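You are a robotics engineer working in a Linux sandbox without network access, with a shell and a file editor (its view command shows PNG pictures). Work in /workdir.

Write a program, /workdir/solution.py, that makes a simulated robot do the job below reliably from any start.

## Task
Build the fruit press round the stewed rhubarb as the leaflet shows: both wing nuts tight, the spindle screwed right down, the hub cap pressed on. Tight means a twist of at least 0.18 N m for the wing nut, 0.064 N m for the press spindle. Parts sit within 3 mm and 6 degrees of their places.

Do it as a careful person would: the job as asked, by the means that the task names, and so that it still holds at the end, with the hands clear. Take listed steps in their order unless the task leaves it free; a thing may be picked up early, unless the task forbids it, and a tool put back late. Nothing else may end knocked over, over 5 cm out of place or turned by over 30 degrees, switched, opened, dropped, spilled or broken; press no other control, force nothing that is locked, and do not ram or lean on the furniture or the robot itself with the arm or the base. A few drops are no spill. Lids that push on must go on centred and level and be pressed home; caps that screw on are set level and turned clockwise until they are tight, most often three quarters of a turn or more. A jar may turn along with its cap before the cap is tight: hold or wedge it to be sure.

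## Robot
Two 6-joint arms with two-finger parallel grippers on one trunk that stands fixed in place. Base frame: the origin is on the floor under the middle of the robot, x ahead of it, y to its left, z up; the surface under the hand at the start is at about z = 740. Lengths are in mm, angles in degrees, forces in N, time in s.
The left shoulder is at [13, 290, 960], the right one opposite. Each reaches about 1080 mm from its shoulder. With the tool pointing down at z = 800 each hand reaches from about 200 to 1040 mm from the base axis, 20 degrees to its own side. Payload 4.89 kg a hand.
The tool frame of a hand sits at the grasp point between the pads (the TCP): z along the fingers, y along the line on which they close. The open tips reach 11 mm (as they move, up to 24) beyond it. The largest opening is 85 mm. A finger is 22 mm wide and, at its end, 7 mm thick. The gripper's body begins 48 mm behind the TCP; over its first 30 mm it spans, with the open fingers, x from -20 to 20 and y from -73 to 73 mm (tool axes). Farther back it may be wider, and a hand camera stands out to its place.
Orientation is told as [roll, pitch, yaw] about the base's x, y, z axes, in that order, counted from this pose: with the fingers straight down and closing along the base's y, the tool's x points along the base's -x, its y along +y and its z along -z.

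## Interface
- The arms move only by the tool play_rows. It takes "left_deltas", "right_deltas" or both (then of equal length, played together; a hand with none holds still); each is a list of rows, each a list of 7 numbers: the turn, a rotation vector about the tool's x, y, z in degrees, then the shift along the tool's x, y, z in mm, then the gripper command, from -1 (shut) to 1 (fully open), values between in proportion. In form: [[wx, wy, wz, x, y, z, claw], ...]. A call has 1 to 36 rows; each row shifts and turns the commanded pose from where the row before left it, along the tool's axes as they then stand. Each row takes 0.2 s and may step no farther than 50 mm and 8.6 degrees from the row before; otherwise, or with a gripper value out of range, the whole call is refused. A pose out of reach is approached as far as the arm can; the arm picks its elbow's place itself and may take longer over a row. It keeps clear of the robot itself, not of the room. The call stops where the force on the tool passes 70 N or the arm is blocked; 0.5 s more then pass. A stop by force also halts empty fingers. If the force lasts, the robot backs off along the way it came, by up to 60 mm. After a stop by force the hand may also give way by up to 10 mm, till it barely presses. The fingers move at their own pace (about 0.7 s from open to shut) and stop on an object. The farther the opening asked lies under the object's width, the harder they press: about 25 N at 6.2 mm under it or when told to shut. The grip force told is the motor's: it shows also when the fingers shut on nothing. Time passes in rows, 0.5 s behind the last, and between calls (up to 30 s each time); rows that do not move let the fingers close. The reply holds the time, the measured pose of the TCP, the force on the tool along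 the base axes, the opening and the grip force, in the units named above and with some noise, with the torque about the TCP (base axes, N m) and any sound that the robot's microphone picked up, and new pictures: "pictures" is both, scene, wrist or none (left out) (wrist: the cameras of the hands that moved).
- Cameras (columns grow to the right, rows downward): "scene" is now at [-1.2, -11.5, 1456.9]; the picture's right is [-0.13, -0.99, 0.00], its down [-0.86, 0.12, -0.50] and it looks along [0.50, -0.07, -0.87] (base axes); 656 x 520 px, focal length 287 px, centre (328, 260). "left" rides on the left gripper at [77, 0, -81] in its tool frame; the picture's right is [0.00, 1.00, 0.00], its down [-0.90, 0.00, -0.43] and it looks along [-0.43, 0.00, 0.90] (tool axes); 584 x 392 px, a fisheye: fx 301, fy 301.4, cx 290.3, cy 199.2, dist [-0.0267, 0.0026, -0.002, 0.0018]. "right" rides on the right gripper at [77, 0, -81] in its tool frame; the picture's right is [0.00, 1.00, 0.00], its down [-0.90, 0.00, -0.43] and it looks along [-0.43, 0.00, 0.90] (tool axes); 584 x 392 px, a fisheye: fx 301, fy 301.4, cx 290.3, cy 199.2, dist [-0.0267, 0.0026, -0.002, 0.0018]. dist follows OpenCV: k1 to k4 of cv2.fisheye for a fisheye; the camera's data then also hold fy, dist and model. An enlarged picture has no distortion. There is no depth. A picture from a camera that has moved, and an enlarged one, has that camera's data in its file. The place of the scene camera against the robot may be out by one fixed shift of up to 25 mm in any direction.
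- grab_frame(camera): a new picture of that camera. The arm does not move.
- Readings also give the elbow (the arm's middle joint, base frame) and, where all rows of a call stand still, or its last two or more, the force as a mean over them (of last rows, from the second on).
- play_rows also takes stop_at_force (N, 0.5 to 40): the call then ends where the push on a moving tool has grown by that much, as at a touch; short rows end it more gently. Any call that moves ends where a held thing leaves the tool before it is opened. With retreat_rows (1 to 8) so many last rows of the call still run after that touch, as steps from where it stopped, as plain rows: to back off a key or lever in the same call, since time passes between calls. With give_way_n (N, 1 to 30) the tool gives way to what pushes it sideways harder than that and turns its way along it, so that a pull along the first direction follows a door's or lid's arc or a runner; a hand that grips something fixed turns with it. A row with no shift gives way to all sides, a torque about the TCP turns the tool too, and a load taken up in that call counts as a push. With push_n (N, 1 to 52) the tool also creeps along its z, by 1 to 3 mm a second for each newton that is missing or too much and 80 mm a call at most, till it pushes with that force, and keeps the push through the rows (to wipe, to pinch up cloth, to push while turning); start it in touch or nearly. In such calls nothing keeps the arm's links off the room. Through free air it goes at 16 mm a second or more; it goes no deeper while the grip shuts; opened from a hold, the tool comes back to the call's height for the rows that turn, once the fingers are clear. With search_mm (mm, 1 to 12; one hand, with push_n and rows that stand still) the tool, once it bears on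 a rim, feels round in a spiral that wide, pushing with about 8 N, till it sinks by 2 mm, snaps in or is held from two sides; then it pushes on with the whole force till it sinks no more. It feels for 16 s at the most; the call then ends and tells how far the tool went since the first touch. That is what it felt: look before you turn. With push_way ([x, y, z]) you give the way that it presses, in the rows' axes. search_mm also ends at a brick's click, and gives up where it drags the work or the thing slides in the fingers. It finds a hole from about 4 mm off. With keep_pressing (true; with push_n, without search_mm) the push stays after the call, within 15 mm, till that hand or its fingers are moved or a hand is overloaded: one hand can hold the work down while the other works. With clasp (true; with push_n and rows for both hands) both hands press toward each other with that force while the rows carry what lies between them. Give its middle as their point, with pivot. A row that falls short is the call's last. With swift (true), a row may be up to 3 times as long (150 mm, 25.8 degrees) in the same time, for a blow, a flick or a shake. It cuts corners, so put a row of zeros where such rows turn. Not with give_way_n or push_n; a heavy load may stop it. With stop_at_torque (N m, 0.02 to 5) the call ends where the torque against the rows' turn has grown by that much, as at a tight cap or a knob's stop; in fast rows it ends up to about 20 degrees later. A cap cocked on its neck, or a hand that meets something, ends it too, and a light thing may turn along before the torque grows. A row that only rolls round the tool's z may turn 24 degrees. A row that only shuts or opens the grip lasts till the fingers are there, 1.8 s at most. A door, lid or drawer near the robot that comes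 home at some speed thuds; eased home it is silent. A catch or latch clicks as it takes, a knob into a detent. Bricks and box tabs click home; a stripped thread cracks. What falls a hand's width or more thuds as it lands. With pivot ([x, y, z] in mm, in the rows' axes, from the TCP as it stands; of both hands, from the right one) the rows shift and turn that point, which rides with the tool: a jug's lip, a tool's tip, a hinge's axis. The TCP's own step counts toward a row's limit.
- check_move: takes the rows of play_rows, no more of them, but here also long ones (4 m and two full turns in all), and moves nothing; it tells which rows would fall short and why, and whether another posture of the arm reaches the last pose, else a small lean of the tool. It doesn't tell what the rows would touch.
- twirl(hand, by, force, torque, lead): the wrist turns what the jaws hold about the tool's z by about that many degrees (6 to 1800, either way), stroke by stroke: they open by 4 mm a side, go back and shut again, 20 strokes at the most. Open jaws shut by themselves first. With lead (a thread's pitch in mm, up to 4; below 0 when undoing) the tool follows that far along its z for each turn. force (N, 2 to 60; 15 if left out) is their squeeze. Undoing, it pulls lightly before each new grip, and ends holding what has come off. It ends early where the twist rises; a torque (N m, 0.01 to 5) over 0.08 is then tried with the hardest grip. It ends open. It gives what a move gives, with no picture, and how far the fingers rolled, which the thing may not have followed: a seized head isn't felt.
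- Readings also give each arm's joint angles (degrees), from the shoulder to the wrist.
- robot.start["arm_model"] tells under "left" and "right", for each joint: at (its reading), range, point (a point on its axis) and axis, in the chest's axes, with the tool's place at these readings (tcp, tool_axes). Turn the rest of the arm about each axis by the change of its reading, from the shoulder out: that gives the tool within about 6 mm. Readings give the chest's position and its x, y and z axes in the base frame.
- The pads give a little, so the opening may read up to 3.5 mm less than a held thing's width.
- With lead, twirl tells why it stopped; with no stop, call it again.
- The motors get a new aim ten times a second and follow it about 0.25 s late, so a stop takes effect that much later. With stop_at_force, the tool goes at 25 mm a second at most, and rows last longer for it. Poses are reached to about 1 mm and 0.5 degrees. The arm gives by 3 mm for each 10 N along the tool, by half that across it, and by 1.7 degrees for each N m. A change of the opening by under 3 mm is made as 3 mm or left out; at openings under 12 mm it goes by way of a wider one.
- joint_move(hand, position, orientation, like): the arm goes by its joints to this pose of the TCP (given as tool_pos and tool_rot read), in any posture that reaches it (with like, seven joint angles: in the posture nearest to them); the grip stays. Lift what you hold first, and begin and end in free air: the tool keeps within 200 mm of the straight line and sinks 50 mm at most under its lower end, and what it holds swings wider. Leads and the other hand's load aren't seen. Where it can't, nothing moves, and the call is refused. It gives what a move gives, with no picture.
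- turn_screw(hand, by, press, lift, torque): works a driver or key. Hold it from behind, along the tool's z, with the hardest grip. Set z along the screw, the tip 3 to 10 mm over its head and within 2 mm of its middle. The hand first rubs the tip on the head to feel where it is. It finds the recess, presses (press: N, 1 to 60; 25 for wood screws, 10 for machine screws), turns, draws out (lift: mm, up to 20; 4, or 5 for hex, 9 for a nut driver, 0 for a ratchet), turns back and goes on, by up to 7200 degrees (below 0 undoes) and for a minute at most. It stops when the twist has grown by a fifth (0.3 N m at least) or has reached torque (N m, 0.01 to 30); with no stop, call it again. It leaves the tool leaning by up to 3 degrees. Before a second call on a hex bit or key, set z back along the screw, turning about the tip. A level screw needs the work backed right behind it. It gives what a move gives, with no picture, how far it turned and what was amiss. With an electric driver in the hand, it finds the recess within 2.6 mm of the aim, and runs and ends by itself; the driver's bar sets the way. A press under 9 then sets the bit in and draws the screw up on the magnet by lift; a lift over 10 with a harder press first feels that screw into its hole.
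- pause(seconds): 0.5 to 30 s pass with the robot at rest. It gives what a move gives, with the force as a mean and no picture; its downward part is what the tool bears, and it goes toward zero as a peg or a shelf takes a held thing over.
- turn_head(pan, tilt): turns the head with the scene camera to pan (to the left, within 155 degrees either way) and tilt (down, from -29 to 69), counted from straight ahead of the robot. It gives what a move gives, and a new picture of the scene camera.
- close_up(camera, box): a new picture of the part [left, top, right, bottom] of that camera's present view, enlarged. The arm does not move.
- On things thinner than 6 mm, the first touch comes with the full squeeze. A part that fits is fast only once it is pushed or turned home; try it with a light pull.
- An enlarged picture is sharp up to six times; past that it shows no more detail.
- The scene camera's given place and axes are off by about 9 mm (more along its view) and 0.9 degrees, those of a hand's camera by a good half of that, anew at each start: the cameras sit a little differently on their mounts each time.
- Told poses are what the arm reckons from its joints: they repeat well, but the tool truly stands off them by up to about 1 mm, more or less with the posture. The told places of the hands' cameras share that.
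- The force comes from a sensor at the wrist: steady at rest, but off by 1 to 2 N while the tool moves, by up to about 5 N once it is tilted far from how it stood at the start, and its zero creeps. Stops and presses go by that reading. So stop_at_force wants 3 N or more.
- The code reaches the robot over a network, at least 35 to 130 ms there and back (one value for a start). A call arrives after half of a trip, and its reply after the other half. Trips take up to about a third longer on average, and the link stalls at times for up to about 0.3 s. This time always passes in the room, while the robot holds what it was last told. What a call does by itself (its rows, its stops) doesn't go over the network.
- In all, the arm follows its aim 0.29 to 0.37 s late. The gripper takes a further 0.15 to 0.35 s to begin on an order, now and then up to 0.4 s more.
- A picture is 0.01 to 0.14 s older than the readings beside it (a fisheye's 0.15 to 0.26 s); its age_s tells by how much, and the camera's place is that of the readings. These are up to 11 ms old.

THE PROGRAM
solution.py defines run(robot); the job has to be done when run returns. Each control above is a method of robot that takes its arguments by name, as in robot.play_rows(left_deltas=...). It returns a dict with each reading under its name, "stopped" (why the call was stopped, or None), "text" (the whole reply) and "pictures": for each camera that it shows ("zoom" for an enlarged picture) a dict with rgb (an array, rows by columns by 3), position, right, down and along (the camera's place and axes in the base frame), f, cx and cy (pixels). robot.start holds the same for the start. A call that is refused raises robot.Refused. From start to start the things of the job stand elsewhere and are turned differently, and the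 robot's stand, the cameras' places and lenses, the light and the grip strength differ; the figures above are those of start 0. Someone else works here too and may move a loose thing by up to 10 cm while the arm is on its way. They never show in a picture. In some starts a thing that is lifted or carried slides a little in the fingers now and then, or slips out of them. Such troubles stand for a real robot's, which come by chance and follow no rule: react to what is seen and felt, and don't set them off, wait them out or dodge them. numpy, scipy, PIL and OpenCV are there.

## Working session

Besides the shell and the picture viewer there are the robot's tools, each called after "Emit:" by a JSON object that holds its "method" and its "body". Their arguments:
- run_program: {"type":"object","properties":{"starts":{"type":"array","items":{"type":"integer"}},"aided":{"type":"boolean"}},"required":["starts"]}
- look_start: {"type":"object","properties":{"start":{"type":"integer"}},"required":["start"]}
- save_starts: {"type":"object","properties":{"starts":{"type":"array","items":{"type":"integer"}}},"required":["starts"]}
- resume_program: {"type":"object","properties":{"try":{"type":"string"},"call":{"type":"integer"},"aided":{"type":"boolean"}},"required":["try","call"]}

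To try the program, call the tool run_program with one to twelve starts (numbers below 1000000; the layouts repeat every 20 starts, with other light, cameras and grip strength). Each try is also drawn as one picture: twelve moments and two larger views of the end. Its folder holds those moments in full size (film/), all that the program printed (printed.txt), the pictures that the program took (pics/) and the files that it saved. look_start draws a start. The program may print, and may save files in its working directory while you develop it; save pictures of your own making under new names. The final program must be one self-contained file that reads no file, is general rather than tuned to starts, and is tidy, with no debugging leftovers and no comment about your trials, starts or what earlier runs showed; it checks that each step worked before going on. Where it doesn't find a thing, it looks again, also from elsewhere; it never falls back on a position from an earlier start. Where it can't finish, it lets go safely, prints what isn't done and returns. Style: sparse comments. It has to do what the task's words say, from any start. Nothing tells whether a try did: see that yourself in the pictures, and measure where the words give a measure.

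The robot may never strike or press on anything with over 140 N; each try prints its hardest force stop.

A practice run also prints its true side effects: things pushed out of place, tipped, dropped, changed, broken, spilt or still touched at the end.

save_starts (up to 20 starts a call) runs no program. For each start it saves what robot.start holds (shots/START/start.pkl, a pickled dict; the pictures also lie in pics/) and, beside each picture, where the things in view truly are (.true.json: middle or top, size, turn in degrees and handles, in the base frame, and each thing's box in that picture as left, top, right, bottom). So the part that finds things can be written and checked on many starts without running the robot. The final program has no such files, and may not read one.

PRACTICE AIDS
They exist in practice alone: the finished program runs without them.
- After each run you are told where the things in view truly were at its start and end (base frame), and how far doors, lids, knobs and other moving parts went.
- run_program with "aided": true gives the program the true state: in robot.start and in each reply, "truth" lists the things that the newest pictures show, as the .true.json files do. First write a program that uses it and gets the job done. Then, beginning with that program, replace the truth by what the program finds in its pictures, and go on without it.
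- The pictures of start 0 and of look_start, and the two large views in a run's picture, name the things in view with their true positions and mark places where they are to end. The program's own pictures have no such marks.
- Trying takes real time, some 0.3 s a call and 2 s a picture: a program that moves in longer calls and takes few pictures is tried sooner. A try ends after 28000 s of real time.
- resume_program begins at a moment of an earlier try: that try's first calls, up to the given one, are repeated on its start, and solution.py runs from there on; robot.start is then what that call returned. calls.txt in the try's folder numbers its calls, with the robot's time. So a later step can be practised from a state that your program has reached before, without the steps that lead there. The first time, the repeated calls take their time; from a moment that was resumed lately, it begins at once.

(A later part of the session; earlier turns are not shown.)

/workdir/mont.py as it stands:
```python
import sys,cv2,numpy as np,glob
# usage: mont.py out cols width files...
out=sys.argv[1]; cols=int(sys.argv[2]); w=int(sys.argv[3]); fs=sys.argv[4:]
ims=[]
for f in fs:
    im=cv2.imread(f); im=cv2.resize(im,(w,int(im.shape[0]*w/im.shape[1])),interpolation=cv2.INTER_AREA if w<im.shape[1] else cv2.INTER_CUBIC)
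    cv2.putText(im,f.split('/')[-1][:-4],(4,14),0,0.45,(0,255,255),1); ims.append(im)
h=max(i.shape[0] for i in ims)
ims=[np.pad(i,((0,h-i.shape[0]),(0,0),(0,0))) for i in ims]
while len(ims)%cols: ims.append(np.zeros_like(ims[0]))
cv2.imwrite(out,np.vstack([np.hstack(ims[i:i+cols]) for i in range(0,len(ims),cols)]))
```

```bash
cd /workdir && cat src/30_vision.py src/35_detect.py src/36_scene.py src/90_debug.py
```

```text
# ---------------------------------------------------------------- seeing

class View:
    """A picture, with the (shape, pose) pairs that may hide things in it. The mount applies on every use."""

    def __init__(self, picture, tool, mount, gripper=()):
        self.rgb = picture['rgb']
        self.image = cv2.GaussianBlur(self.rgb.astype(np.float32), (0, 0), 0.9)
        self.tool, self.mount, self.gripper, self.blockers = tool, mount, list(gripper), []
        u, _, vt = np.linalg.svd(np.c_[picture['right'], picture['down'], picture['along']])
        self.in_tool = inv(tool) @ pose(picture['position'], u @ vt)
        self.f = np.array([picture['f'], picture.get('fy', picture['f'])])
        self.centre = np.array([picture['cx'], picture['cy']]) - 0.5
        self.dist = picture['dist'] if picture.get('model') == 'fisheye' else None
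        self.size = np.array(self.rgb.shape[1::-1])
        self.charts = {}

    @property
    def frame(self):
        return self.tool @ self.mount @ self.in_tool

    @property
    def eye(self):
        return self.frame[:3, 3]

    def project(self, P):
        c = apply(inv(self.frame), P)
        if self.dist is None:
            return self.centre + self.f * c[..., :2] / c[..., 2:].clip(1e-3)
        r = np.linalg.norm(c[..., :2], axis=-1, keepdims=True).clip(1e-9)
        theta = np.arctan2(r, c[..., 2:])
        bent = theta * (1 + sum(k * theta ** (2 * i + 2) for i, k in enumerate(self.dist)))
        return self.centre + self.f * c[..., :2] / r * bent

    def scale(self, p):
        """Pixels to a millimetre at the point p."""
        return self.f[0] / np.linalg.norm(p - self.eye)

    def shows(self, P, margin=3):
        uv = self.project(P)
        seen = np.all((uv > margin) & (uv < self.size - 1 - margin), 1)
        for shape, T in self.gripper + self.blockers:
            back = inv(T)
            seen[seen] = ~shape.hides(apply(back, P[seen]), apply(back, self.eye))
        return seen

    def sample(self, uv, image=None):
        uv = np.asarray(uv, np.float32)
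        grid = uv if uv.ndim == 3 else uv[None]
        image = self.image if image is None else image
        out = cv2.remap(image, grid[..., 0], grid[..., 1], cv2.INTER_LINEAR, borderMode=cv2.BORDER_REPLICATE)
        return out if uv.ndim == 3 else out[0]

    def outline(self, shape, T):
        """Visible edge points, their pixels, normals, and the pixels moved along these for each mm."""
        P, tangent = shape.edges(apply(inv(T), self.eye))
        P, tangent = apply(T, P), tangent @ T[:3, :3].T
        uv = self.project(P)
        slope = np.stack([self.project(P + 0.1 * e) - uv for e in np.eye(3)], -1) / 0.1
        along = np.einsum('nij,nj->ni', slope, tangent)
        keep = self.shows(P) & (np.linalg.norm(along, axis=1) > 0.25 * self.scale(T[:3, 3]))
        normal = unit(along[keep][:, ::-1] * [1, -1])
        return P[keep], uv[keep], normal, slope[keep]

    def edge_offsets(self, uv, normal, reach):
        """How far along each normal the likeliest edge lies, and how clear it is (0 to 1)."""
        step = max(1.0, reach / 10)
        n = int(np.ceil(reach / step)) + 2
        s = np.arange(-n, n + 1) * step
        along = normal[:, ::-1] * [1, -1]
        line = uv[:, None] + s[None, :, None] * normal[:, None]
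        profile = np.mean([self.sample(line + k * along[:, None]) for k in (-3, -1.5, 0, 1.5, 3)], 0)
        level = profile.mean(2)
        rise = np.linalg.norm(profile[:, 2:] - profile[:, :-2], axis=2) / (level[:, 1:-1] + 40)
        left, mid, right = rise[:, :-2], rise[:, 1:-1], rise[:, 2:]
        clear = ((mid - 0.025) / (mid + 0.06)).clip(0) * (mid >= left) * (mid > right)
        best = np.argmax(clear * np.exp(-0.5 * (s[2:-2] / (0.7 * reach)) ** 2), 1)
        i = np.arange(len(uv))
        a, b, c = left[i, best], mid[i, best], right[i, best]
        between = (0.5 * (a - c) / np.minimum(a - 2 * b + c, -1e-9)).clip(-0.5, 0.5)
        return s[2:-2][best] + step * between, clear[i, best]

    def edges_met(self, shape, T, shifts, blur):
        """For each shift and outline point, how strong an edge runs there (0 to 1); blur in mm."""
        sigma = max(1.0, round(2 * blur * self.scale(T[:3, 3])) / 2)
        if sigma not in self.charts:
            image = cv2.GaussianBlur(self.image, (0, 0), sigma)
            gain = sigma / (image.mean(2, keepdims=True) + 40) / 8
            gx, gy = cv2.Sobel(image, -1, 1, 0) * gain, cv2.Sobel(image, -1, 0, 1) * gain
            self.charts[sigma] = np.dstack([(gx * gx).sum(2), 2 * (gx * gy).sum(2), (gy * gy).sum(2)])
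        _, uv, normal, slope = (a[::len(a) // 200 + 1] for a in self.outline(shape, T))
        if len(uv) == 0:
            return np.zeros((len(shifts), 0))
        t = self.sample(uv + (slope @ shifts.T).transpose(2, 0, 1), self.charts[sigma])
        nx, ny = normal.T.astype(np.float32)
        across = t[..., 0] * nx * nx + t[..., 1] * nx * ny + t[..., 2] * ny * ny
        strength = np.sqrt((2.5 * across - 1.5 * (t[..., 0] + t[..., 2])).clip(0))
        return strength / (strength + 0.04)


def among(views, things):
    for view in views:
        view.blockers = [(thing.shape, thing.T) for thing in things]
    return views


def nudged(T, d, centre):
    """T shifted by d[:3] and turned by d[3:] (radians) about a centre."""
    R = from_rotvec(np.degrees(d[3:]))
    return pose(centre + d[:3] + R @ (T[:3, 3] - centre), R @ T[:3, :3])


def edge_terms(view, shape, T, reach):
    """Edge points, mm of edge shift for each mm of their motion, the shifts seen, and weights."""
    P, uv, normal, slope = view.outline(shape, T)
    if len(P) == 0:
        return np.zeros((0, 3)), np.zeros((0, 3)), np.zeros(0), np.zeros(0)
    scale = view.scale(apply(T, shape.middle))
    offset, clear = view.edge_offsets(uv, normal, max(2.0, reach * scale))
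    return P, np.einsum('ni,nij->nj', normal, slope) / scale, offset / scale, clear


def robust_step(J, miss, weight, stiffness, strain, reach):
    """Least squares with Cauchy weights, under springs that are already strained."""
    d = np.zeros(J.shape[1])
    for k in range(5):
        width = reach * (0.6, 0.4, 0.3, 0.25, 0.25)[k]
        w = weight / (1 + ((miss - J @ d) / width) ** 2)
        d = np.linalg.solve(J.T @ (J * w[:, None]) + stiffness, J.T @ (w * miss) - stiffness @ strain)
    return d


def fit(views, shape, T, slack, reaches=(2.5, 1.6, 1.0, 0.7), axes=np.eye(3), anchor=None):
    """Refines a pose on the edges: (support, pose). slack: the shifts (mm) and turns it may take on the axes."""
    anchor = T if anchor is None else anchor
    frame = np.kron(np.eye(2), axes)
    stiffness = frame @ np.diag(np.r_[slack[:3], np.radians(slack[3:])] ** -2.0) @ frame.T
    for reach in reaches:
        centre = apply(T, shape.middle)
        P, pull, miss, weight = map(np.concatenate, zip(*[edge_terms(v, shape, T, reach) for v in views]))
        strain = np.r_[centre - apply(anchor, shape.middle), np.radians(rotvec(T[:3, :3] @ anchor[:3, :3].T))]
        J = np.c_[pull, np.cross(P - centre, pull)]
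        T = nudged(T, robust_step(J, miss, weight, stiffness, strain, reach), centre)
    return support(views, shape, T), T


def best_of(scored):
    return max(scored, key=lambda pair: pair[0])


def support(views, shape, T, within=0.5):
    """The share of the visible edges that the pictures bear out."""
    hits = []
    for view in views:
        near = max(within, 1.0 / view.scale(T[:3, 3]))
        _, _, miss, clear = edge_terms(view, shape, T, near * 1.3)
        hits.append((np.abs(miss) < near) * (clear * 3).clip(0, 1))
    hits = np.concatenate(hits)
    return hits.sum() / max(len(hits), 25)


def search(views, shape, poses, shifts, blur):
    """Each of the poses under the best of the shifts (rows of mm), by the edges met: (score, pose), best first."""
    found = []
    for T in poses:
        met = np.hstack([view.edges_met(shape, T, shifts, blur) for view in views])
        if met.shape[1] >= 10:
            score = met.mean(1)
            found.append((score.max(), shifted(T, shifts[score.argmax()])))
    return sorted(found, key=lambda f: -f[0])


def grid(reach, step, a=(1, 0, 0), b=(0, 1, 0)):
    s = np.arange(-reach, reach + 1e-6, step)
    return np.array([i * np.asarray(a, float) + j * np.asarray(b, float) for i in s for j in s])


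def calibrate(mount, sights, reaches, height_slack):
    """Fits a camera's mount, in place, together with the level things [shape, pose, views] it saw."""
    n = len(sights)
    slack = np.r_[np.tile([50, 50, height_slack, 0.002, 0.002, 1], n), [6, 6, 6], [0.012] * 3]
    for reach in reaches:
        rows = []
        for i, (shape, T, views) in enumerate(sights):
            for view in views:
                P, pull, miss, weight = edge_terms(view, shape, T, reach)
                J = np.zeros((len(P), 6 * n + 6))
                J[:, 6 * i:6 * i + 6] = np.c_[pull, np.cross(P - T[:3, 3], pull)]
                local, lever = pull @ view.tool[:3, :3], apply(inv(view.tool), P) - LENS
                J[:, -6:] = -np.c_[local, np.cross(lever, local)]
                rows.append((J, miss, weight))
        strain = np.zeros(6 * n + 6)
        strain[-6:] = np.r_[apply(mount, LENS) - LENS, np.radians(rotvec(mount[:3, :3]))]
        for i, (_, T, _) in enumerate(sights):
            strain[6 * i + 3:6 * i + 6] = np.cross(UP, T[:3, 2])
        d = robust_step(*map(np.concatenate, zip(*rows)), np.diag(slack ** -2.0), strain, reach)
        mount[:] = nudged(mount, d[-6:], LENS)
        for i, sight in enumerate(sights):
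            sight[1] = nudged(sight[1], d[6 * i:6 * i + 6], sight[1][:3, 3])


MAT_COLOUR = np.array([83.0, 98.0, 120.0])
OPEN = (-999, 999)
COLOURS = {
    'red': ((-20, 11), (0.45, 2), (30, 999)), 'brown': ((5, 27), (0.22, 0.7), (30, 150)),
    'wood': ((21, 39), (0.35, 2), (70, 999)), 'warm': ((-25, 39), (0.25, 2), (30, 999)),
    'gold': ((37, 80), (0.2, 2), (30, 999)), 'blue': ((-170, -120), (0.18, 2), (30, 999)),
    'black': (OPEN, (-1, 0.24), (-99, 95)), 'grey': (OPEN, (-1, 0.19), (55, 999)),
    'mirror': (OPEN, (-1, 0.3), (45, 999))}


def band(x, low, high, soft):
    return (np.minimum(x - low, high - x) / soft + 0.5).clip(0, 1)


def colour_map(view, colour):
    """How well each pixel has that colour, with the blue mat as the white balance."""
    image = view.image
    blue = image[(image[..., 2] > 1.2 * image[..., 0]) & (image[..., 2] > 35)]
    reference = np.median(blue, 0) if len(blue) > 0.03 * image[..., 0].size else MAT_COLOUR
    h, s, v = cv2.split(cv2.cvtColor((image * MAT_COLOUR / reference).astype(np.float32), cv2.COLOR_RGB2HSV))
    hue, saturation, value = COLOURS[colour]
    match = band(wrap(h), *hue, 6) * band(s, *saturation, 0.1) * band(v, *value, 70 if colour == 'black' else 24)
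    if colour == 'gold':
        match = np.maximum(match, band(image[..., 1], 232, 999, 20))
    if colour == 'mirror':
        width = int(40 * view.scale(view.eye * [1, 1, 0] + TABLE_HEIGHT * UP)) * 2 + 1
        surround = cv2.medianBlur(view.rgb, min(width, 255)).astype(np.float32)
        change = np.log((image + 10) / (surround + 10))
        match *= (5 * np.ptp(change, axis=2) + 2 * np.abs(change.mean(2)) - 0.3).clip(0, 1)
    return match.astype(np.float32)


def template(kind, R, cell):
    """A kernel that weighs the part's outline from above against a strip round it."""
    n = int(kind.shape.reach / cell) + 5
    x, y = np.mgrid[-n:n + 1, -n:n + 1] * cell
    P = np.c_[x.ravel(), y.ravel(), np.full(x.size, -kind.shape.reach)] @ R + kind.shape.middle
    inside = kind.shape.hides(P, kind.shape.middle + 1e4 * R[2]).reshape(x.shape).astype(np.uint8)
    strip = cv2.dilate(inside, np.ones((9, 9))) - cv2.dilate(inside, np.ones((3, 3)))
    return (inside / inside.sum() - strip / strip.sum()).astype(np.float32)


def blobs(views, kind, rest, low, high, z, prior=lambda P: 1):
    """Places between low and high where the colour has the part's outline, best first: (score, orientation, xy)."""
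    cell = max(2.0, kind.shape.reach / 35)
    x, y = np.mgrid[low[0]:high[0]:cell, low[1]:high[1]:cell]
    P = np.c_[x.ravel(), y.ravel(), np.full(x.size, z)]
    total, weight = np.zeros(len(P)), np.full(len(P), 1e-6)
    for view in views:
        seen = cv2.erode(view.shows(P).reshape(x.shape).astype(np.uint8), np.ones((3, 3))).ravel() > 0
        if seen.any():
            steep = unit(view.eye - P[seen])[:, 2] ** 6
            uv = view.project(P).reshape(*x.shape, 2)
            if kind.colour not in view.charts:
                view.charts[kind.colour] = colour_map(view, kind.colour)
            total[seen] += steep * view.sample(uv, view.charts[kind.colour]).ravel()[seen]
            weight[seen] += steep
    chart = (prior(P) * total / weight).reshape(x.shape).astype(np.float32)
    turns = kind.turns(rest, min(20, 600 / kind.shape.reach))
    scores = np.array([cv2.filter2D(chart, -1, template(kind, R, cell)) for R in turns])
    best = scores.max(0)
    while best.max() > 0.12:
        i = np.unravel_index(best.argmax(), best.shape)
        yield best[i], turns[scores[:, i[0], i[1]].argmax()], np.array([x[i], y[i]])
        best[np.hypot(x - x[i], y - y[i]) < max(12, 0.5 * kind.shape.reach)] = 0


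def sharpest(views, p):
    """The views that show the point, the steepest and nearest first."""
    return sorted((v for v in views if v.shows(p[None], 10)[0]),
                  key=lambda v: -v.scale(p) * unit(v.eye - p)[2] ** 2)


def settle(views, kind, T, reach, turn):
    """Searches round a rough pose on the edges, then fits it: pairs (support, pose)."""
    shape, middle = kind.shape, apply(T, kind.shape.middle)
    views = (sharpest(views, middle) or views)[:3]
    if tilt_of(T) < 20 and kind.period <= 60:
        turn = kind.period / 2
    yaws = np.arange(-turn, turn + 1, min(4.0, 150 / shape.reach))
    poses = [turned(T, a, middle) for a in yaws]
    starts = search(views, shape, poses, grid(reach, reach / 8), reach / 12)[:1]
    if starts and len(views) > 1:
        layers = np.vstack([grid(reach, reach / 8) + rise * UP for rise in (-9, -4.5, 4.5, 9)])
        starts += search(views, shape, [starts[0][1]], layers, reach / 12)
    return [fit(views, shape, T, np.array([3, 3, 3, 3, 3, 4.0]), (3, 2, 1.5, 1))
            for score, T in starts if score > 0.9 * starts[0][0]]


def find_base(view):
    """The base in a picture of the scene camera, whose height is known only roughly: (support, pose)."""
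    level = TABLE_HEIGHT + MAT_THICKNESS
    fits = [(0.0, None)]
    for _, R, xy in itertools.islice(blobs([view], BASE, UPRIGHT, (180, -600), (1100, 600), level + PLATE_TOP), 2):
        T = BASE.resting(R if R[0, 1] > 0 else rot('z', 180) @ R, xy, level)
        ray = unit(view.eye - T[:3, 3])
        poses = [shifted(T @ spun(a), d * ray) for a in range(-6, 7, 2) for d in range(-45, 46, 15)]
        fits += [fit([view], BASE.shape, T, np.array([20, 20, 20, 0.1, 0.1, 5]), (8, 6, 4, 3))
                 for _, T in search([view], BASE.shape, poses, grid(24, 2), 2)[:3]]
    return best_of(fits)


def find_mat(view, base):
    middle = base[:2, 3]
    _, R, xy = next(blobs([view], MAT, UPRIGHT, middle - 600, middle + 600, base[2, 3]), (0, UPRIGHT, middle))
    T = pose((*xy, base[2, 3]), R if R[0, 1] > 0 else rot('z', 180) @ R)
    T = search([view], MAT.shape, [T @ spun(a) for a in (-1, 0, 1)], grid(15, 3), 3)[0][1]
    return fit([view], MAT.shape, T, np.array([10, 10, 2, 0.3, 0.3, 3]), (8, 6, 4))


def find_leaflet(view, mat):
    poses = [mat @ flat(x, y, -MAT_THICKNESS, a)
             for x in range(-250, 251, 50) for y in (200, 250, 300) for a in range(-30, 31, 3)]
    return best_of([fit([view], LEAFLET.shape, T, np.array([20, 20, 1, 0.3, 0.3, 5]), (10, 8, 6, 4))
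                    for _, T in search([view], LEAFLET.shape, poses, grid(24, 3), 3)[:5]])


# ---------------------------------------------------------------- DEBUG (development builds only)
import time, pickle, traceback, base64, os
np.set_printoptions(precision=1, suppress=True, linewidth=200)
LOG = open('log.txt', 'w')
DBG = dict(t=0, calls=0, job=None, shots=[], t0=time.time())
def log(*a): print('%7.1f %4d' % (DBG['t'], DBG['calls']), *a, file=LOG, flush=True)
def ps(T):
    return '%s tilt %.1f yaw %.1f' % (T[:3, 3], tilt_of(T), yaw_of(T))
class Spy:
    def __init__(s, robot): s.r = robot; s.start = robot.start; s.Refused = robot.Refused
    def __getattr__(s, name):
        f = getattr(s.r, name)
        def call(**kw):
            r = f(**kw); DBG['calls'] += 1; DBG['t'] = r.get('time', DBG['t']) or DBG['t']; DBG['reply'] = r
            if name == 'check_move' and 'short' in r['text']: log('   check:', r['text'][:200])
            if name in ('play_rows', 'pause'):
                h = DBG['job'].arm.hand if name == 'pause' else [k for k in kw if k.endswith('_deltas')][0][:-7]
                opts = {k: v for k, v in kw.items() if not k.endswith('_deltas')}
                extra = [l[:220] for l in r['text'].split('\n') if l.strip() and not l.startswith(('time', 'left_', 'right_', 'chest', 'head pan', 'left joints', 'right joints', 'stops so far'))]
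                if opts or r['stopped'] or extra or VERBOSE:
                    log('     .', h[0], len(kw.get(h + '_deltas', [])), opts, r[h + '_tool_pos'], r[h + '_tool_rot'], 'F', r[h + '_ft_force'], 'T', r[h + '_torque'], 'gap', r[h + '_finger_gap'], r[h + '_gripper_force'], ('STOP ' + r['stopped'][:150]) if r['stopped'] else '', [e for e in extra if not (r['stopped'] and r['stopped'][:30] in e)] or '')
            return r
        return call
VERBOSE = True
def wrap_method(cls, name, before=None, after=None):
    f = getattr(cls, name)
    def g(self, *a, **k):
        c = before(self, *a, **k) if before else None
        try: r = f(self, *a, **k)
        except Trouble as e:
            if not getattr(e, 'logged', 0): log('TROUBLE in', name, ':', e); e.logged = 1
            raise
        if after: after(self, r, c, *a, **k)
        return r
    setattr(cls, name, g)
def draw(view, items, tag):
    im = view.rgb[..., ::-1].copy()
    for shape, T in items:
        for u in view.outline(shape, T)[1]: cv2.circle(im, (int(round(u[0] * 8)), int(round(u[1] * 8))), 6, (0, 255, 0), -1, cv2.LINE_AA, 3)
    cv2.putText(im, '%d %s' % (view.call, tag), (4, 18), 0, .6, (0, 255, 255), 2)
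    cv2.imwrite('o%04d_%s.jpg' % (view.call, tag.split()[0]), im, [cv2.IMWRITE_JPEG_QUALITY, 85])
def keep(self, view, c, *a, **k):
    view.call = DBG['calls']; DBG['shots'].append(view); DBG['shots'] = DBG['shots'][-8:]
    job = DBG['job']
    pickle.dump(dict(rgb=view.rgb, tool=view.tool, mount=view.mount.copy(), in_tool=view.in_tool, f=view.f, centre=view.centre, gap=self.gap, hand=self.hand, hold=self.hold if self.held else None,
                     held=self.held and self.held.kind.name, things=[(t.kind.name, t.T, t.fitted) for t in self.bench.things], mat=self.bench.mat.T, base=self.base, done=job.done), open('v%04d.pkl' % view.call, 'wb')) if SAVE_VIEWS else None
SAVE_VIEWS = True
wrap_method(Arm, 'look', after=keep)
def after_inspect(self, share, T0, thing):
    log('inspect', thing.kind.name, '%.2f' % share, ps(thing.T), 'moved %.1f %.1f' % apart(T0, thing.T), 'miss %.1f %.1f %.1f' % STEPS[self.done].miss(thing.T, self.arm.base))
    for v in DBG['shots'][-2:]: draw(v, [(thing.shape, thing.T)], 'inspect %.2f' % share)
wrap_method(Job, 'inspect', lambda s, t: t.T, after_inspect)
_ll = Job.last_look
def last_look(self, thing):
    T0 = thing.T
    try: _ll(self, thing)
    finally:
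        v = DBG['shots'][-1]; sh = support([v], thing.shape, thing.T); log('last look %.2f' % sh, ps(thing.T), 'moved %.1f %.1f' % apart(T0, thing.T)); draw(v, [(thing.shape, thing.T)], 'last %.2f' % sh)
Job.last_look = last_look
def after_hold(self, r, H0):
    a = self.arm; v = DBG['shots'][-1]; sh = support([v], a.held.shape, a.tool @ a.hold); m = a.held.shape.middle
    log('hold %.2f' % sh, 'shift', apply(a.hold, m) - apply(H0, m), 'turn', rotvec(a.hold[:3, :3] @ H0[:3, :3].T), 'gap', a.gap); draw(v, [(a.held.shape, a.tool @ a.hold)], 'hold %.2f' % sh)
wrap_method(Job, 'check_hold', lambda s: s.arm.hold, after_hold)
def after_survey(self, r, c):
    for t in self.bench.things:
        if not t.fitted: log('  found', t.kind.name, t.middle, 'tilt %.0f yaw %.0f' % (tilt_of(t.T), yaw_of(t.T)))
    for v in among(DBG['shots'][-6:], []): draw(v, [(t.shape, t.T) for t in self.bench.things + [self.bench.mat]], 'survey')
wrap_method(Job, 'survey', lambda s: log('SURVEY'), after_survey)
def after_cal(self, r, c, arm):
    log('calibrated', arm.hand, ps(arm.base), 'mount', apply(arm.mount, LENS) - LENS, rotvec(arm.mount[:3, :3]), ['%.2f' % support([v], BASE.shape, arm.base) for v in DBG['shots'][-5:]])
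    for v in DBG['shots'][-5:]: draw(v, [(BASE.shape, arm.base)], 'cal')
wrap_method(Job, 'calibrate_camera', after=after_cal)
def state(job):
    ts = lambda L: [(t.kind.name, t.T, t.fitted) for t in L]
    return dict(things=ts(job.bench.things), room=[t.T for t in job.bench.room], mat=job.bench.mat.T, done=job.done, hand=job.arm.hand, surveys=job.surveys,
                arms={h: (a.mount, a.base, a.aim, a.opening, a.camera.in_tool, a.camera.f, a.camera.centre, a.camera.dist) for h, a in job.arms.items()})
def before_step(self, step):
    log('=== STEP', self.done, step.kind.name, 'wall %.0f cpu %.0f' % (time.time() - DBG['t0'], time.process_time()))
    pickle.dump(dict(state(self), calls=DBG['calls']), open('state%02d.pkl' % self.done, 'wb'))
    if self.done >= STOP_AT: raise SystemExit
wrap_method(Job, 'fit_part', before_step)
for n in ('pick', 'put', 'lower', 'start_thread', 'take_for_turning', 'screw_down', 'tighten', 'press_home', 'recover', 'set_down'):
    wrap_method(Job, n, lambda s, *a, n=n, **k: log('-', n, s.arm.hand))
_plans = plans
def plans(arms, thing, step, ranks):
    for arm, g in _plans(arms, thing, step, ranks):
        log('plan', arm.hand, 'pinch', g.pinch.middle, 'facing', g.facing, 'lean', g.lean, 'depth', g.depth, 'aside', g.aside, thing.kind.name, ps(g.at(thing.T))); yield arm, g
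STOP_AT = 99
RESUME = None
_Job_init = Job.__init__
def job_init(self, robot):
    DBG['job'] = self
    if RESUME: robot.start = dict(robot.start, pictures={h: robot.r.grab_frame(camera=h)['pictures'][h] for h in SIDE})
    _Job_init(self, robot)
    if not RESUME: return
    S = pickle.loads(base64.b64decode(RESUME)); b = self.bench; kinds = {k.name: k for k in [*KIT, BASE]}; DBG['calls'] = S['calls'] + 2
    for name, T, fitted in S['things']: b.things.append(Thing(kinds[name], T)); b.things[-1].fitted = fitted
    self.furnish(b.things.pop(0).T, S['mat'], S['room'][1]); b.things.insert(0, b.things.pop()); b.unseen = []
    self.done, self.arm, self.surveys = S['done'], self.arms[S['hand']], S['surveys']
    for h, (m, base, aim, op, it, f, c, d) in S['arms'].items():
        a = self.arms[h]; a.mount[:] = m; a.base, a.aim, a.opening = base, aim, op
    self.build = self.assemble
Job.__init__ = job_init
_run = run
def run(robot):
    try: _run(Spy(robot))
    except SystemExit: pass
    except Exception: log(traceback.format_exc()); print(traceback.format_exc()[-600:])
    log('END done', DBG['job'].done, 'wall %.0f cpu %.0f' % (time.time() - DBG['t0'], time.process_time()))
_fit_part = Job.fit_part
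def fit_part(self, step):
    try: _fit_part(self, step)
    except Trouble as e:
        if step.kind is not NUT or self.arm.held: raise
        log('SKIPPED', e); print('skipped', step.kind.name, e)
Job.fit_part = fit_part
```

```bash
cd /workdir && grep -n "=== STEP" runs/018_start99/log.txt; cat lg.sh; cat t_over.py; cat sh.sh; grep -n "inspect pressing\|inspect pressure" runs/018_start99/log.txt
```

```text
59:  116.7   75 === STEP 0 juice pan wall 319 cpu 58
86:  187.3  105 === STEP 1 basket wall 411 cpu 62
114:  234.9  136 === STEP 2 half-round board wall 491 cpu 67
142:  285.0  167 === STEP 3 half-round board wall 558 cpu 70
170:  331.1  198 === STEP 4 pressing block wall 627 cpu 72
200:  379.6  232 === STEP 5 pressing block wall 693 cpu 75
229:  432.5  264 === STEP 6 pressure pad wall 769 cpu 78
258:  482.2  296 === STEP 7 spacer collar wall 840 cpu 84
286:  533.8  327 === STEP 8 spacer collar wall 917 cpu 93
314:  583.9  358 === STEP 9 cross beam wall 984 cpu 101
341:  625.6  388 === STEP 10 washer wall 1043 cpu 103
369:  672.0  419 === STEP 11 washer wall 1108 cpu 105
397:  708.1  450 === STEP 12 wing nut wall 1166 cpu 106
#!/bin/bash
# lg.sh RUN START FROM TO [width] : log lines by call number
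awk -v a=$3 -v b=$4 '{c=substr($0,9,4)+0} c>=a&&c<=b' runs/$1_start$2/log.txt | grep -v "  found" | sed -e 's/^ *[0-9.]* *//; s/stopped in row//; s/ ([a-z]* hand)//; s/, /,/g; s/  */ /g; s/{} //; s/; the commanded pose is now.*//; s/stop_at_//g; s/(the readings are from after the stop)//' -e "s/'//g" | cut -c1-${5:-150}
"""t_over.py RUN START kinds call call ... : overlay the believed poses of those kinds on saved views"""
from t_survey import *
ims=[]
for c in sys.argv[4:]:
    f=min(glob.glob('runs/%s_start%s/v*.pkl'%tuple(sys.argv[1:3])),key=lambda f:abs(int(f[-8:-4])-int(c))); v=load_view(f)
    im=overlay(v,[(KINDS[n].shape,T) for n,T,_ in v.d['things'] if n.split()[-1] in sys.argv[3].split(',')]); cv2.putText(im,str(v.call),(4,24),0,.9,(0,255,255),2); ims.append(im)
sheet(ims,'pics/m.png',min(4,len(ims)),360)
#!/bin/bash
# sh.sh RUN START cols width call call ... : montage of overlays nearest to these calls
r=runs/$1_start$2; c=$3; w=$4; shift 4; f=""
for n in "$@"; do f="$f $(ls $r/o$(printf %04d $n)_*.jpg | head -1)"; done
python3 mont.py pics/m.png $c $w $f
176:  347.1  208 inspect pressing block 1.00 [ 339.9 -271.4  748.4] tilt 2.1 yaw 92.0 moved 1.4 1.9 miss 237.5 -104.2 88.1
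199:  379.6  232 inspect pressing block 0.84 [388.7 -40.  852.6] tilt 2.1 yaw 179.4 moved 2.9 2.3 miss 1.2 -0.2 2.2
204:  391.4  239 inspect pressing block 0.74 [ 297.2 -489.1  739.9] tilt 1.5 yaw 165.6 moved 1.0 1.9 miss 420.0 -112.5 14.6
228:  432.5  264 inspect pressing block 0.87 [389.8 -79.2 852.5] tilt 0.5 yaw 0.3 moved 0.8 0.7 miss 0.6 -0.2 0.5
233:  444.5  271 inspect pressure pad 0.83 [ 289.5 -389.5  748.2] tilt 2.8 yaw 0.0 moved 0.5 1.7 miss 345.5 -124.3 2.7
257:  482.2  296 inspect pressure pad 0.92 [389.1 -58.4 871.4] tilt 1.9 yaw 105.5 moved 1.9 1.9 miss 1.3 -1.3 1.9
```

```bash
cd /workdir && ls runs/018_start99 | grep -v "^o\|^v\|^state" ; ls runs/018_start99/film; ls runs/018_start99/pics | wc -l; ls runs/018_start99/v*.pkl | tr '\n' ' ' | sed 's#runs/018_start99/##g'
```

```text
calls.txt
film
film.png
log.txt
pics
printed.txt
solution.py
00_0s.png
01_27s.png
02_64s.png
03_91s.png
04_156s.png
05_193s.png
06_269s.png
07_337s.png
08_469s.png
09_581s.png
10_758s.png
11_815s.png
228
v0008.pkl v0011.pkl v0014.pkl v0017.pkl v0020.pkl v0036.pkl v0039.pkl v0042.pkl v0045.pkl v0048.pkl v0057.pkl v0060.pkl v0063.pkl v0066.pkl v0071.pkl v0075.pkl v0078.pkl v0081.pkl v0085.pkl v0090.pkl v0094.pkl v0102.pkl v0105.pkl v0109.pkl v0112.pkl v0116.pkl v0121.pkl v0125.pkl v0133.pkl v0136.pkl v0140.pkl v0143.pkl v0147.pkl v0152.pkl v0156.pkl v0164.pkl v0167.pkl v0170.pkl v0173.pkl v0177.pkl v0182.pkl v0186.pkl v0194.pkl v0198.pkl v0205.pkl v0208.pkl v0212.pkl v0217.pkl v0221.pkl v0229.pkl v0232.pkl v0236.pkl v0239.pkl v0243.pkl v0248.pkl v0253.pkl v0261.pkl v0264.pkl v0268.pkl v0271.pkl v0275.pkl v0281.pkl v0285.pkl v0293.pkl v0296.pkl v0300.pkl v0303.pkl v0306.pkl v0311.pkl v0315.pkl v0324.pkl v0327.pkl v0330.pkl v0333.pkl v0337.pkl v0342.pkl v0346.pkl v0355.pkl v0358.pkl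 v0361.pkl v0364.pkl v0368.pkl v0373.pkl v0377.pkl v0385.pkl v0388.pkl v0392.pkl v0395.pkl v0399.pkl v0404.pkl v0408.pkl v0416.pkl v0419.pkl v0423.pkl v0426.pkl v0430.pkl v0435.pkl v0439.pkl v0447.pkl v0450.pkl v0454.pkl v0457.pkl v0461.pkl v0469.pkl v0473.pkl v0481.pkl v0484.pkl v0488.pkl v0495.pkl v0500.pkl 
```

```bash
cd /workdir && ./lg.sh 018 99 276 400 170
```

```text
276 . r 3 [303.3,-386.4,791.5] [-0.1,-11.8,-165.3] F [0.7,-0.6,1.3] T [0.1,0.08,0.01] gap 66.0 0.0 
277 . r 7 {force: 3.5} [298.1,-387.6,768.4] [0.2,-12.0,-164.8] F [1.6,-1.1,2.4] T [0.15,0.17,-0.01] gap 66.0 0.3 STOP 7: the force on the tool changed by as much as was a
278 . r 3 [298.1,-387.4,770.4] [0.3,-12.0,-164.8] F [0.7,-0.7,0.9] T [0.11,0.08,0.0] gap 66.0 0.1 
279 . r 1 [298.5,-387.5,770.5] [0.1,-11.9,-164.8] F [1.0,-1.1,0.9] T [0.25,0.11,-0.01] gap 57.1 29.3 
280 . r 5 [298.0,-387.5,795.8] [0.2,-11.9,-164.8] F [1.4,-0.2,-2.2] T [0.05,0.17,0.0] gap 57.1 29.0 
281 hold 0.93 shift [-0.2 -0. 1.6] turn [ 0. 1.9 -0. ] gap 57.1
281 - put right
283 . r 21 [384.2,-48.6,991.3] [0.1,-13.9,-59.8] F [0.6,0.4,-2.8] T [-0.04,0.08,-0.02] gap 57.1 29.4 
284 . r 6 [383.6,-48.9,911.4] [0.1,-13.9,-59.8] F [0.5,0.9,-2.5] T [-0.08,0.07,-0.01] gap 57.1 29.9 
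285 hold 0.84 shift [-0. 0.5 0.3] turn [-0. -0.4 0. ] gap 57.1
285 - lower right
286 . r 3 [384.7,-50.4,906.3] [0.4,-13.5,-59.9] F [0.3,0.3,-2.8] T [-0.03,0.03,-0.01] gap 57.1 29.6 
287 . r 3 [384.2,-50.5,900.2] [-0.3,-13.5,-59.2] F [0.3,0.6,-2.4] T [-0.04,0.05,-0.01] gap 57.1 29.7 
288 . r 3 {force: 6} [384.2,-50.4,894.8] [-0.3,-13.5,-59.2] F [0.4,1.2,-1.6] T [-0.11,0.06,-0.02] gap 57.1 29.7 STOP 3: the force on the tool changed by as much as was as
289 . r 1 [384.2,-50.4,894.9] [-0.3,-13.5,-59.2] F [0.2,0.9,0.3] T [-0.12,0.04,-0.01] gap 66.3 0.0 
290 . r 5 [380.0,-43.6,928.8] [-0.3,-13.5,-59.2] F [0.3,0.4,-0.1] T [-0.06,0.02,-0.01] gap 66.3 0.0 
292 . r 10 [400.2,-93.1,967.7] [-0.4,25.5,-74.9] F [0.3,-1.6,-0.5] T [0.22,0.04,-0.02] gap 85.1 0.0 
295 . r 11 [374.5,-43.6,971.6] [-0.1,-9.4,-44.9] F [0.5,0.3,-0.2] T [-0.04,0.05,-0.01] gap 85.1 0.0 
296 inspect pressure pad 0.92 [389.1 -58.4 871.4] tilt 1.9 yaw 105.5 moved 1.9 1.9 miss 1.3 -1.3 1.9
296 === STEP 7 spacer collar wall 840 cpu 84
298 . r 18 [539.5,-381.0,888.3] [0.1,25.7,45.2] F [1.7,-0.5,1.8] T [0.15,0.16,-0.07] gap 85.1 0.0 
299 . r 6 [521.6,-399.2,834.2] [0.0,25.7,45.2] F [2.1,-0.7,1.9] T [0.18,0.2,-0.09] gap 85.1 0.1 
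302 . r 19 [509.9,-431.3,840.9] [0.2,-9.6,150.2] F [0.2,-0.5,0.5] T [0.07,0.03,0.01] gap 85.1 0.1 
303 inspect spacer collar 0.92 [ 495. -425.1 749.2] tilt 0.6 yaw 0.0 moved 2.3 0.6 miss 477.3 -125.3 0.6
303 - pick right
303 plan right pinch [ 0. 0. 12.] facing 16 lean 0 depth 7 aside 0 spacer collar [ 494.9 -425.1 777.8] tilt 180.0 yaw -30.0
305 . r 7 [496.3,-425.1,804.9] [0.1,-0.1,150.1] F [0.4,-0.4,0.1] T [0.06,0.04,0.02] gap 29.0 0.0 
306 last look 0.98 [ 494.9 -424.8 748.5] tilt 0.1 yaw -0.0 moved 0.2 0.1
307 . r 3 [494.5,-424.7,801.9] [0.2,-0.1,150.1] F [1.2,-0.4,0.4] T [0.06,0.17,0.01] gap 29.0 0.0 
308 . r 7 {force: 3.5} [495.2,-424.8,777.4] [0.0,0.3,150.1] F [0.9,-0.1,0.3] T [0.02,0.12,0.02] gap 29.0 0.0 
309 . r 1 [495.3,-424.8,777.5] [0.0,0.3,150.1] F [0.9,-0.1,0.3] T [0.02,0.11,0.03] gap 21.1 30.2 
310 . r 5 [495.3,-425.0,802.0] [0.0,0.3,150.1] F [0.3,-0.3,-0.1] T [0.04,0.03,-0.01] gap 21.1 29.6 
311 hold 0.90 shift [-0.2 -0. -0.1] turn [0.3 0.1 0. ] gap 21.1
311 - put right
313 . r 18 [389.2,40.9,995.3] [0.2,0.2,-149.6] F [0.7,0.0,0.0] T [0.01,0.08,0.01] gap 21.1 29.3 
314 . r 5 [389.3,40.8,974.8] [0.2,0.2,-149.5] F [0.7,0.4,0.3] T [-0.05,0.09,0.02] gap 21.1 29.7 
315 hold 0.93 shift [0.2 0.1 0.2] turn [-0.4 -0. -0. ] gap 21.1
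315 - lower right
316 . r 3 [390.4,40.5,968.6] [-0.2,0.4,-150.0] F [0.8,-0.1,0.7] T [0.01,0.11,0.02] gap 21.1 29.8 
317 . r 3 [390.7,40.7,962.7] [0.3,0.2,-150.0] F [0.0,-0.6,0.2] T [0.09,-0.01,0.02] gap 21.1 29.9 
318 . r 17 {force: 12.0} [390.8,40.5,903.4] [0.2,0.2,-150.0] F [0.1,0.1,0.6] T [0.0,-0.02,0.03] gap 21.1 30.2 STOP 17: the force on the tool changed by as much as was ask
319 . r 1 [390.8,40.5,903.4] [0.2,0.1,-150.0] F [0.2,0.3,0.0] T [-0.04,0.02,0.02] gap 30.0 0.1 
320 . r 5 [390.7,40.4,938.1] [0.2,0.2,-150.0] F [1.0,-0.3,-0.8] T [0.03,0.13,0.0] gap 30.0 0.1 
322 . r 9 [360.5,22.6,981.3] [0.1,25.5,-150.0] F [-0.6,0.2,-1.5] T [0.03,-0.18,-0.03] gap 85.1 0.0 
323 . r 5 [360.9,22.8,961.3] [0.1,25.4,-150.0] F [-1.0,0.7,-1.0] T [-0.06,-0.21,-0.08] gap 85.1 0.1 
326 . r 14 [403.6,33.2,967.4] [0.2,-9.2,149.9] F [0.3,-0.5,0.0] T [0.07,0.04,0.0] gap 85.1 0.0 
327 inspect spacer collar 0.98 [390.6 40.3 875.6] tilt 0.4 yaw 59.9 moved 1.3 0.7 miss 0.6 0.8 0.4
327 === STEP 8 spacer collar wall 917 cpu 93
329 . r 23 [405.5,-448.4,837.9] [-0.3,25.4,14.8] F [2.3,-1.3,1.5] T [0.19,0.24,-0.09] gap 85.1 0.0 
332 . r 21 [376.1,-443.0,844.2] [0.2,-9.7,-105.2] F [0.8,0.2,0.0] T [-0.01,0.1,0.0] gap 85.1 0.0 
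333 inspect spacer collar 0.98 [ 371.5 -457. 749.1] tilt 0.5 yaw 0.0 moved 0.2 0.7 miss 298.0 -125.4 0.5
333 - pick right
333 plan right pinch [ 0. 0. 12.] facing 22 lean 0 depth 7 aside 0 spacer collar [ 371.4 -456.9 778.4] tilt 180.0 yaw 60.0
335 . r 7 [371.9,-457.2,846.6] [0.4,-0.3,-120.0] F [0.2,0.5,0.4] T [-0.07,0.02,0.0] gap 30.0 0.1 
336 . r 6 [372.1,-457.5,807.2] [0.4,-0.3,-120.0] F [0.2,-0.2,0.5] T [0.03,0.02,0.01] gap 30.0 0.1 
337 last look 0.97 [ 371.4 -457. 749.2] tilt 0.0 yaw 0.0 moved 0.2 0.0
338 . r 3 [371.2,-457.0,802.1] [-0.3,0.1,-119.9] F [0.6,-0.4,0.0] T [0.06,0.09,0.02] gap 30.0 0.0 
339 . r 6 {force: 3.5} [371.1,-457.1,778.5] [0.1,0.3,-119.9] F [0.7,0.3,0.5] T [-0.04,0.1,0.01] gap 30.0 0.0 
340 . r 1 [371.2,-457.1,778.5] [0.1,0.3,-119.9] F [0.9,0.2,0.5] T [-0.03,0.12,0.01] gap 21.1 29.7 
341 . r 5 [371.1,-456.8,802.9] [0.1,0.3,-119.9] F [0.6,0.4,-0.7] T [-0.05,0.08,0.0] gap 21.1 30.0 
342 hold 0.96 shift [-0.3 0. 0.2] turn [-0.1 0.1 -0. ] gap 21.1
342 - put right
344 . r 14 [390.2,-159.4,995.7] [0.0,0.4,-74.9] F [0.2,-0.1,0.1] T [0.02,0.02,0.0] gap 21.1 29.8 
345 . r 5 [390.4,-159.3,975.5] [0.1,0.3,-74.9] F [0.1,-0.2,0.2] T [0.02,0.01,0.03] gap 21.1 30.0 
346 hold 0.96 shift [0.1 0.3 0.4] turn [0.2 0. 0. ] gap 21.1
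346 - lower right
347 . r 3 [390.5,-159.3,969.2] [0.0,0.3,-74.9] F [0.6,0.0,-0.3] T [0.01,0.08,0.02] gap 21.1 29.8 
348 . r 3 [389.3,-160.1,963.2] [0.5,0.1,-74.9] F [0.8,-0.3,-0.2] T [0.04,0.11,0.02] gap 21.1 29.9 
349 . r 17 {force: 12.0} [390.6,-160.0,904.6] [0.5,0.1,-74.9] F [0.2,-0.5,1.1] T [0.11,-0.03,0.02] gap 21.1 30.2 STOP 17: the force on the tool changed by as much as was 
350 . r 1 [390.5,-160.0,904.6] [0.5,0.1,-74.9] F [0.0,-0.4,0.1] T [0.06,-0.01,0.02] gap 30.0 0.1 
351 . r 5 [389.9,-160.0,939.5] [0.5,0.1,-74.9] F [1.2,-0.4,-0.3] T [0.06,0.17,0.0] gap 30.0 0.2 
353 . r 8 [399.6,-193.4,981.7] [0.2,25.5,-74.9] F [0.1,-1.8,-0.1] T [0.23,0.02,-0.03] gap 85.1 0.1 
354 . r 5 [399.8,-193.5,962.0] [0.2,25.4,-74.9] F [0.4,-1.4,0.3] T [0.16,0.05,0.01] gap 85.1 0.0 
357 . r 11 [380.5,-149.8,968.2] [0.3,-9.5,-45.0] F [0.3,0.1,0.0] T [-0.02,0.01,0.01] gap 85.1 0.1 
358 inspect spacer collar 0.98 [ 390.6 -159.6 874.4] tilt 0.4 yaw 45.0 moved 0.7 0.4 miss 0.2 -0.2 0.5
358 === STEP 9 cross beam wall 984 cpu 101
360 . r 11 [558.8,-92.6,938.0] [0.4,25.6,-74.8] F [0.3,-1.4,0.0] T [0.16,0.03,0.0] gap 85.1 0.0 
363 . r 11 [497.3,-6.8,926.0] [0.0,-9.6,-44.8] F [0.7,0.6,-0.4] T [-0.09,0.07,-0.02] gap 85.1 0.1 
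364 inspect cross beam 0.97 [550.7 -59.5 748. ] tilt 1.4 yaw 90.0 moved 1.5 1.9 miss 160.2 -150.7 1.4
364 - pick right
364 plan right pinch [ 0. 0. 11.] facing 1 lean 0 depth 7 aside 0 cross beam [550.5 -59.5 775.4] tilt 180.0 yaw 90.0
366 . r 11 [550.6,-59.2,859.4] [0.2,-0.1,-89.7] F [0.2,-0.4,0.5] T [0.05,0.02,0.01] gap 41.2 0.1 
367 . r 6 [551.1,-59.2,799.5] [0.2,-0.1,-89.7] F [0.8,-0.6,0.1] T [0.08,0.11,0.01] gap 41.2 0.0 
368 last look 0.98 [550.5 -60.5 748.3] tilt 0.2 yaw 90.1 moved 1.0 0.2
369 . r 3 [550.5,-61.0,797.2] [0.2,0.4,-90.1] F [0.7,0.2,0.0] T [-0.01,0.08,0.02] gap 41.2 0.0 
370 . r 6 {force: 3.5} [550.5,-60.8,775.3] [-0.4,-0.1,-90.1] F [0.5,-0.5,0.4] T [0.08,0.08,0.02] gap 41.2 0.0 
371 . r 1 [550.4,-60.8,775.2] [-0.4,-0.1,-90.1] F [-0.5,-0.9,1.1] T [-0.06,0.07,-0.02] gap 34.0 29.8 
372 . r 5 [550.6,-60.5,800.3] [-0.4,-0.1,-90.1] F [0.1,-0.8,-4.0] T [0.1,0.01,-0.01] gap 34.0 29.8 
373 hold 0.97 shift [0.1 0.4 0.2] turn [ 0.3 0. -0.1] gap 34.0
373 - put right
375 . r 10 [390.2,-59.8,993.6] [-0.1,-0.5,-90.1] F [1.1,-0.1,-4.6] T [0.02,0.16,0.01] gap 34.0 30.0 
376 . r 5 [390.5,-59.8,973.3] [-0.1,-0.5,-90.1] F [0.4,-0.2,-3.9] T [0.03,0.05,0.02] gap 34.0 30.0 
377 hold 0.95 shift [ 0.2 -0.1 0.2] turn [-0.1 -0.1 -0. ] gap 34.0
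377 - lower right
378 . r 3 [390.1,-59.5,967.0] [0.0,0.0,-90.1] F [1.0,0.3,-4.2] T [-0.05,0.13,0.01] gap 34.0 29.6 
379 . r 3 [390.2,-60.6,960.5] [-0.6,-0.4,-90.1] F [0.6,-0.4,-3.6] T [0.07,0.07,0.03] gap 34.0 29.5 
380 . r 11 {force: 15} [390.4,-60.1,925.3] [-0.6,-0.3,-90.1] F [1.1,-0.1,-2.5] T [0.07,0.11,-0.01] gap 34.0 29.8 STOP 11: the force on the tool changed by as much as was 
381 . r 1 [390.4,-60.1,925.3] [-0.6,-0.3,-90.1] F [0.6,0.0,0.1] T [-0.01,0.09,0.01] gap 41.6 0.2 
382 . r 5 [390.1,-60.2,960.3] [-0.6,-0.3,-90.1] F [0.6,-0.2,-0.3] T [0.03,0.08,0.0] gap 41.9 0.1 
384 . r 11 [381.5,-92.7,1086.2] [-0.2,25.4,-105.1] F [0.1,-0.4,-0.6] T [0.09,-0.01,-0.01] gap 85.1 0.0 
387 . r 25 [338.1,-111.6,1074.6] [0.1,-9.3,44.8] F [0.4,0.1,-0.1] T [-0.01,0.06,0.01] gap 85.1 0.1 
388 inspect cross beam 0.96 [389.5 -58.8 898.1] tilt 2.5 yaw 90.0 moved 1.2 2.1 miss 0.8 -0.6 2.5
388 === STEP 10 washer wall 1043 cpu 103
390 . r 21 [452.7,-263.8,909.0] [-0.4,25.6,-75.3] F [0.2,-1.2,0.0] T [0.15,0.02,-0.02] gap 85.1 0.1 
391 . r 6 [452.4,-263.7,829.0] [-0.4,25.6,-75.2] F [0.6,-1.3,-0.3] T [0.19,0.07,0.02] gap 85.1 0.1 
394 . r 27 [443.5,-265.1,868.9] [0.2,-9.6,89.9] F [0.3,-0.5,-0.4] T [0.08,0.02,0.0] gap 85.1 0.0 
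395 inspect washer 1.00 [ 445.2 -229.4 756.5] tilt 0.6 yaw 0.0 moved 0.6 1.5 miss 275.6 -162.2 0.6
395 - pick right
395 plan right pinch [0. 0. 1.5] facing 6 lean 0 depth 3 aside 0 washer [ 445.2 -229.4 778.6] tilt 180.0 yaw -180.0
397 . r 18 [444.8,-230.6,958.5] [-0.1,0.4,0.0] F [-0.1,-0.7,-0.6] T [0.1,0.0,-0.01] gap 32.0 0.0 
398 . r 8 [443.4,-230.4,798.5] [-0.1,0.4,0.0] F [0.7,0.2,0.1] T [-0.02,0.1,0.01] gap 32.0 0.0 
399 last look 0.99 [ 445.8 -229.7 756. ] tilt 0.1 yaw 0.0 moved 0.7 0.1
400 . r 3 [445.9,-229.5,795.2] [-0.2,-0.1,0.0] F [0.4,0.2,0.1] T [-0.03,0.05,0.0] gap 32.0 0.1 
```

```bash
cd /workdir && export OMP_NUM_THREADS=1 && python3 t_over.py 018 99 pad,block 296 315 324 327 346 355 358 377 385 388 416 419 && cp pics/m.png pics/m1.png
```

```text
(no output)
```

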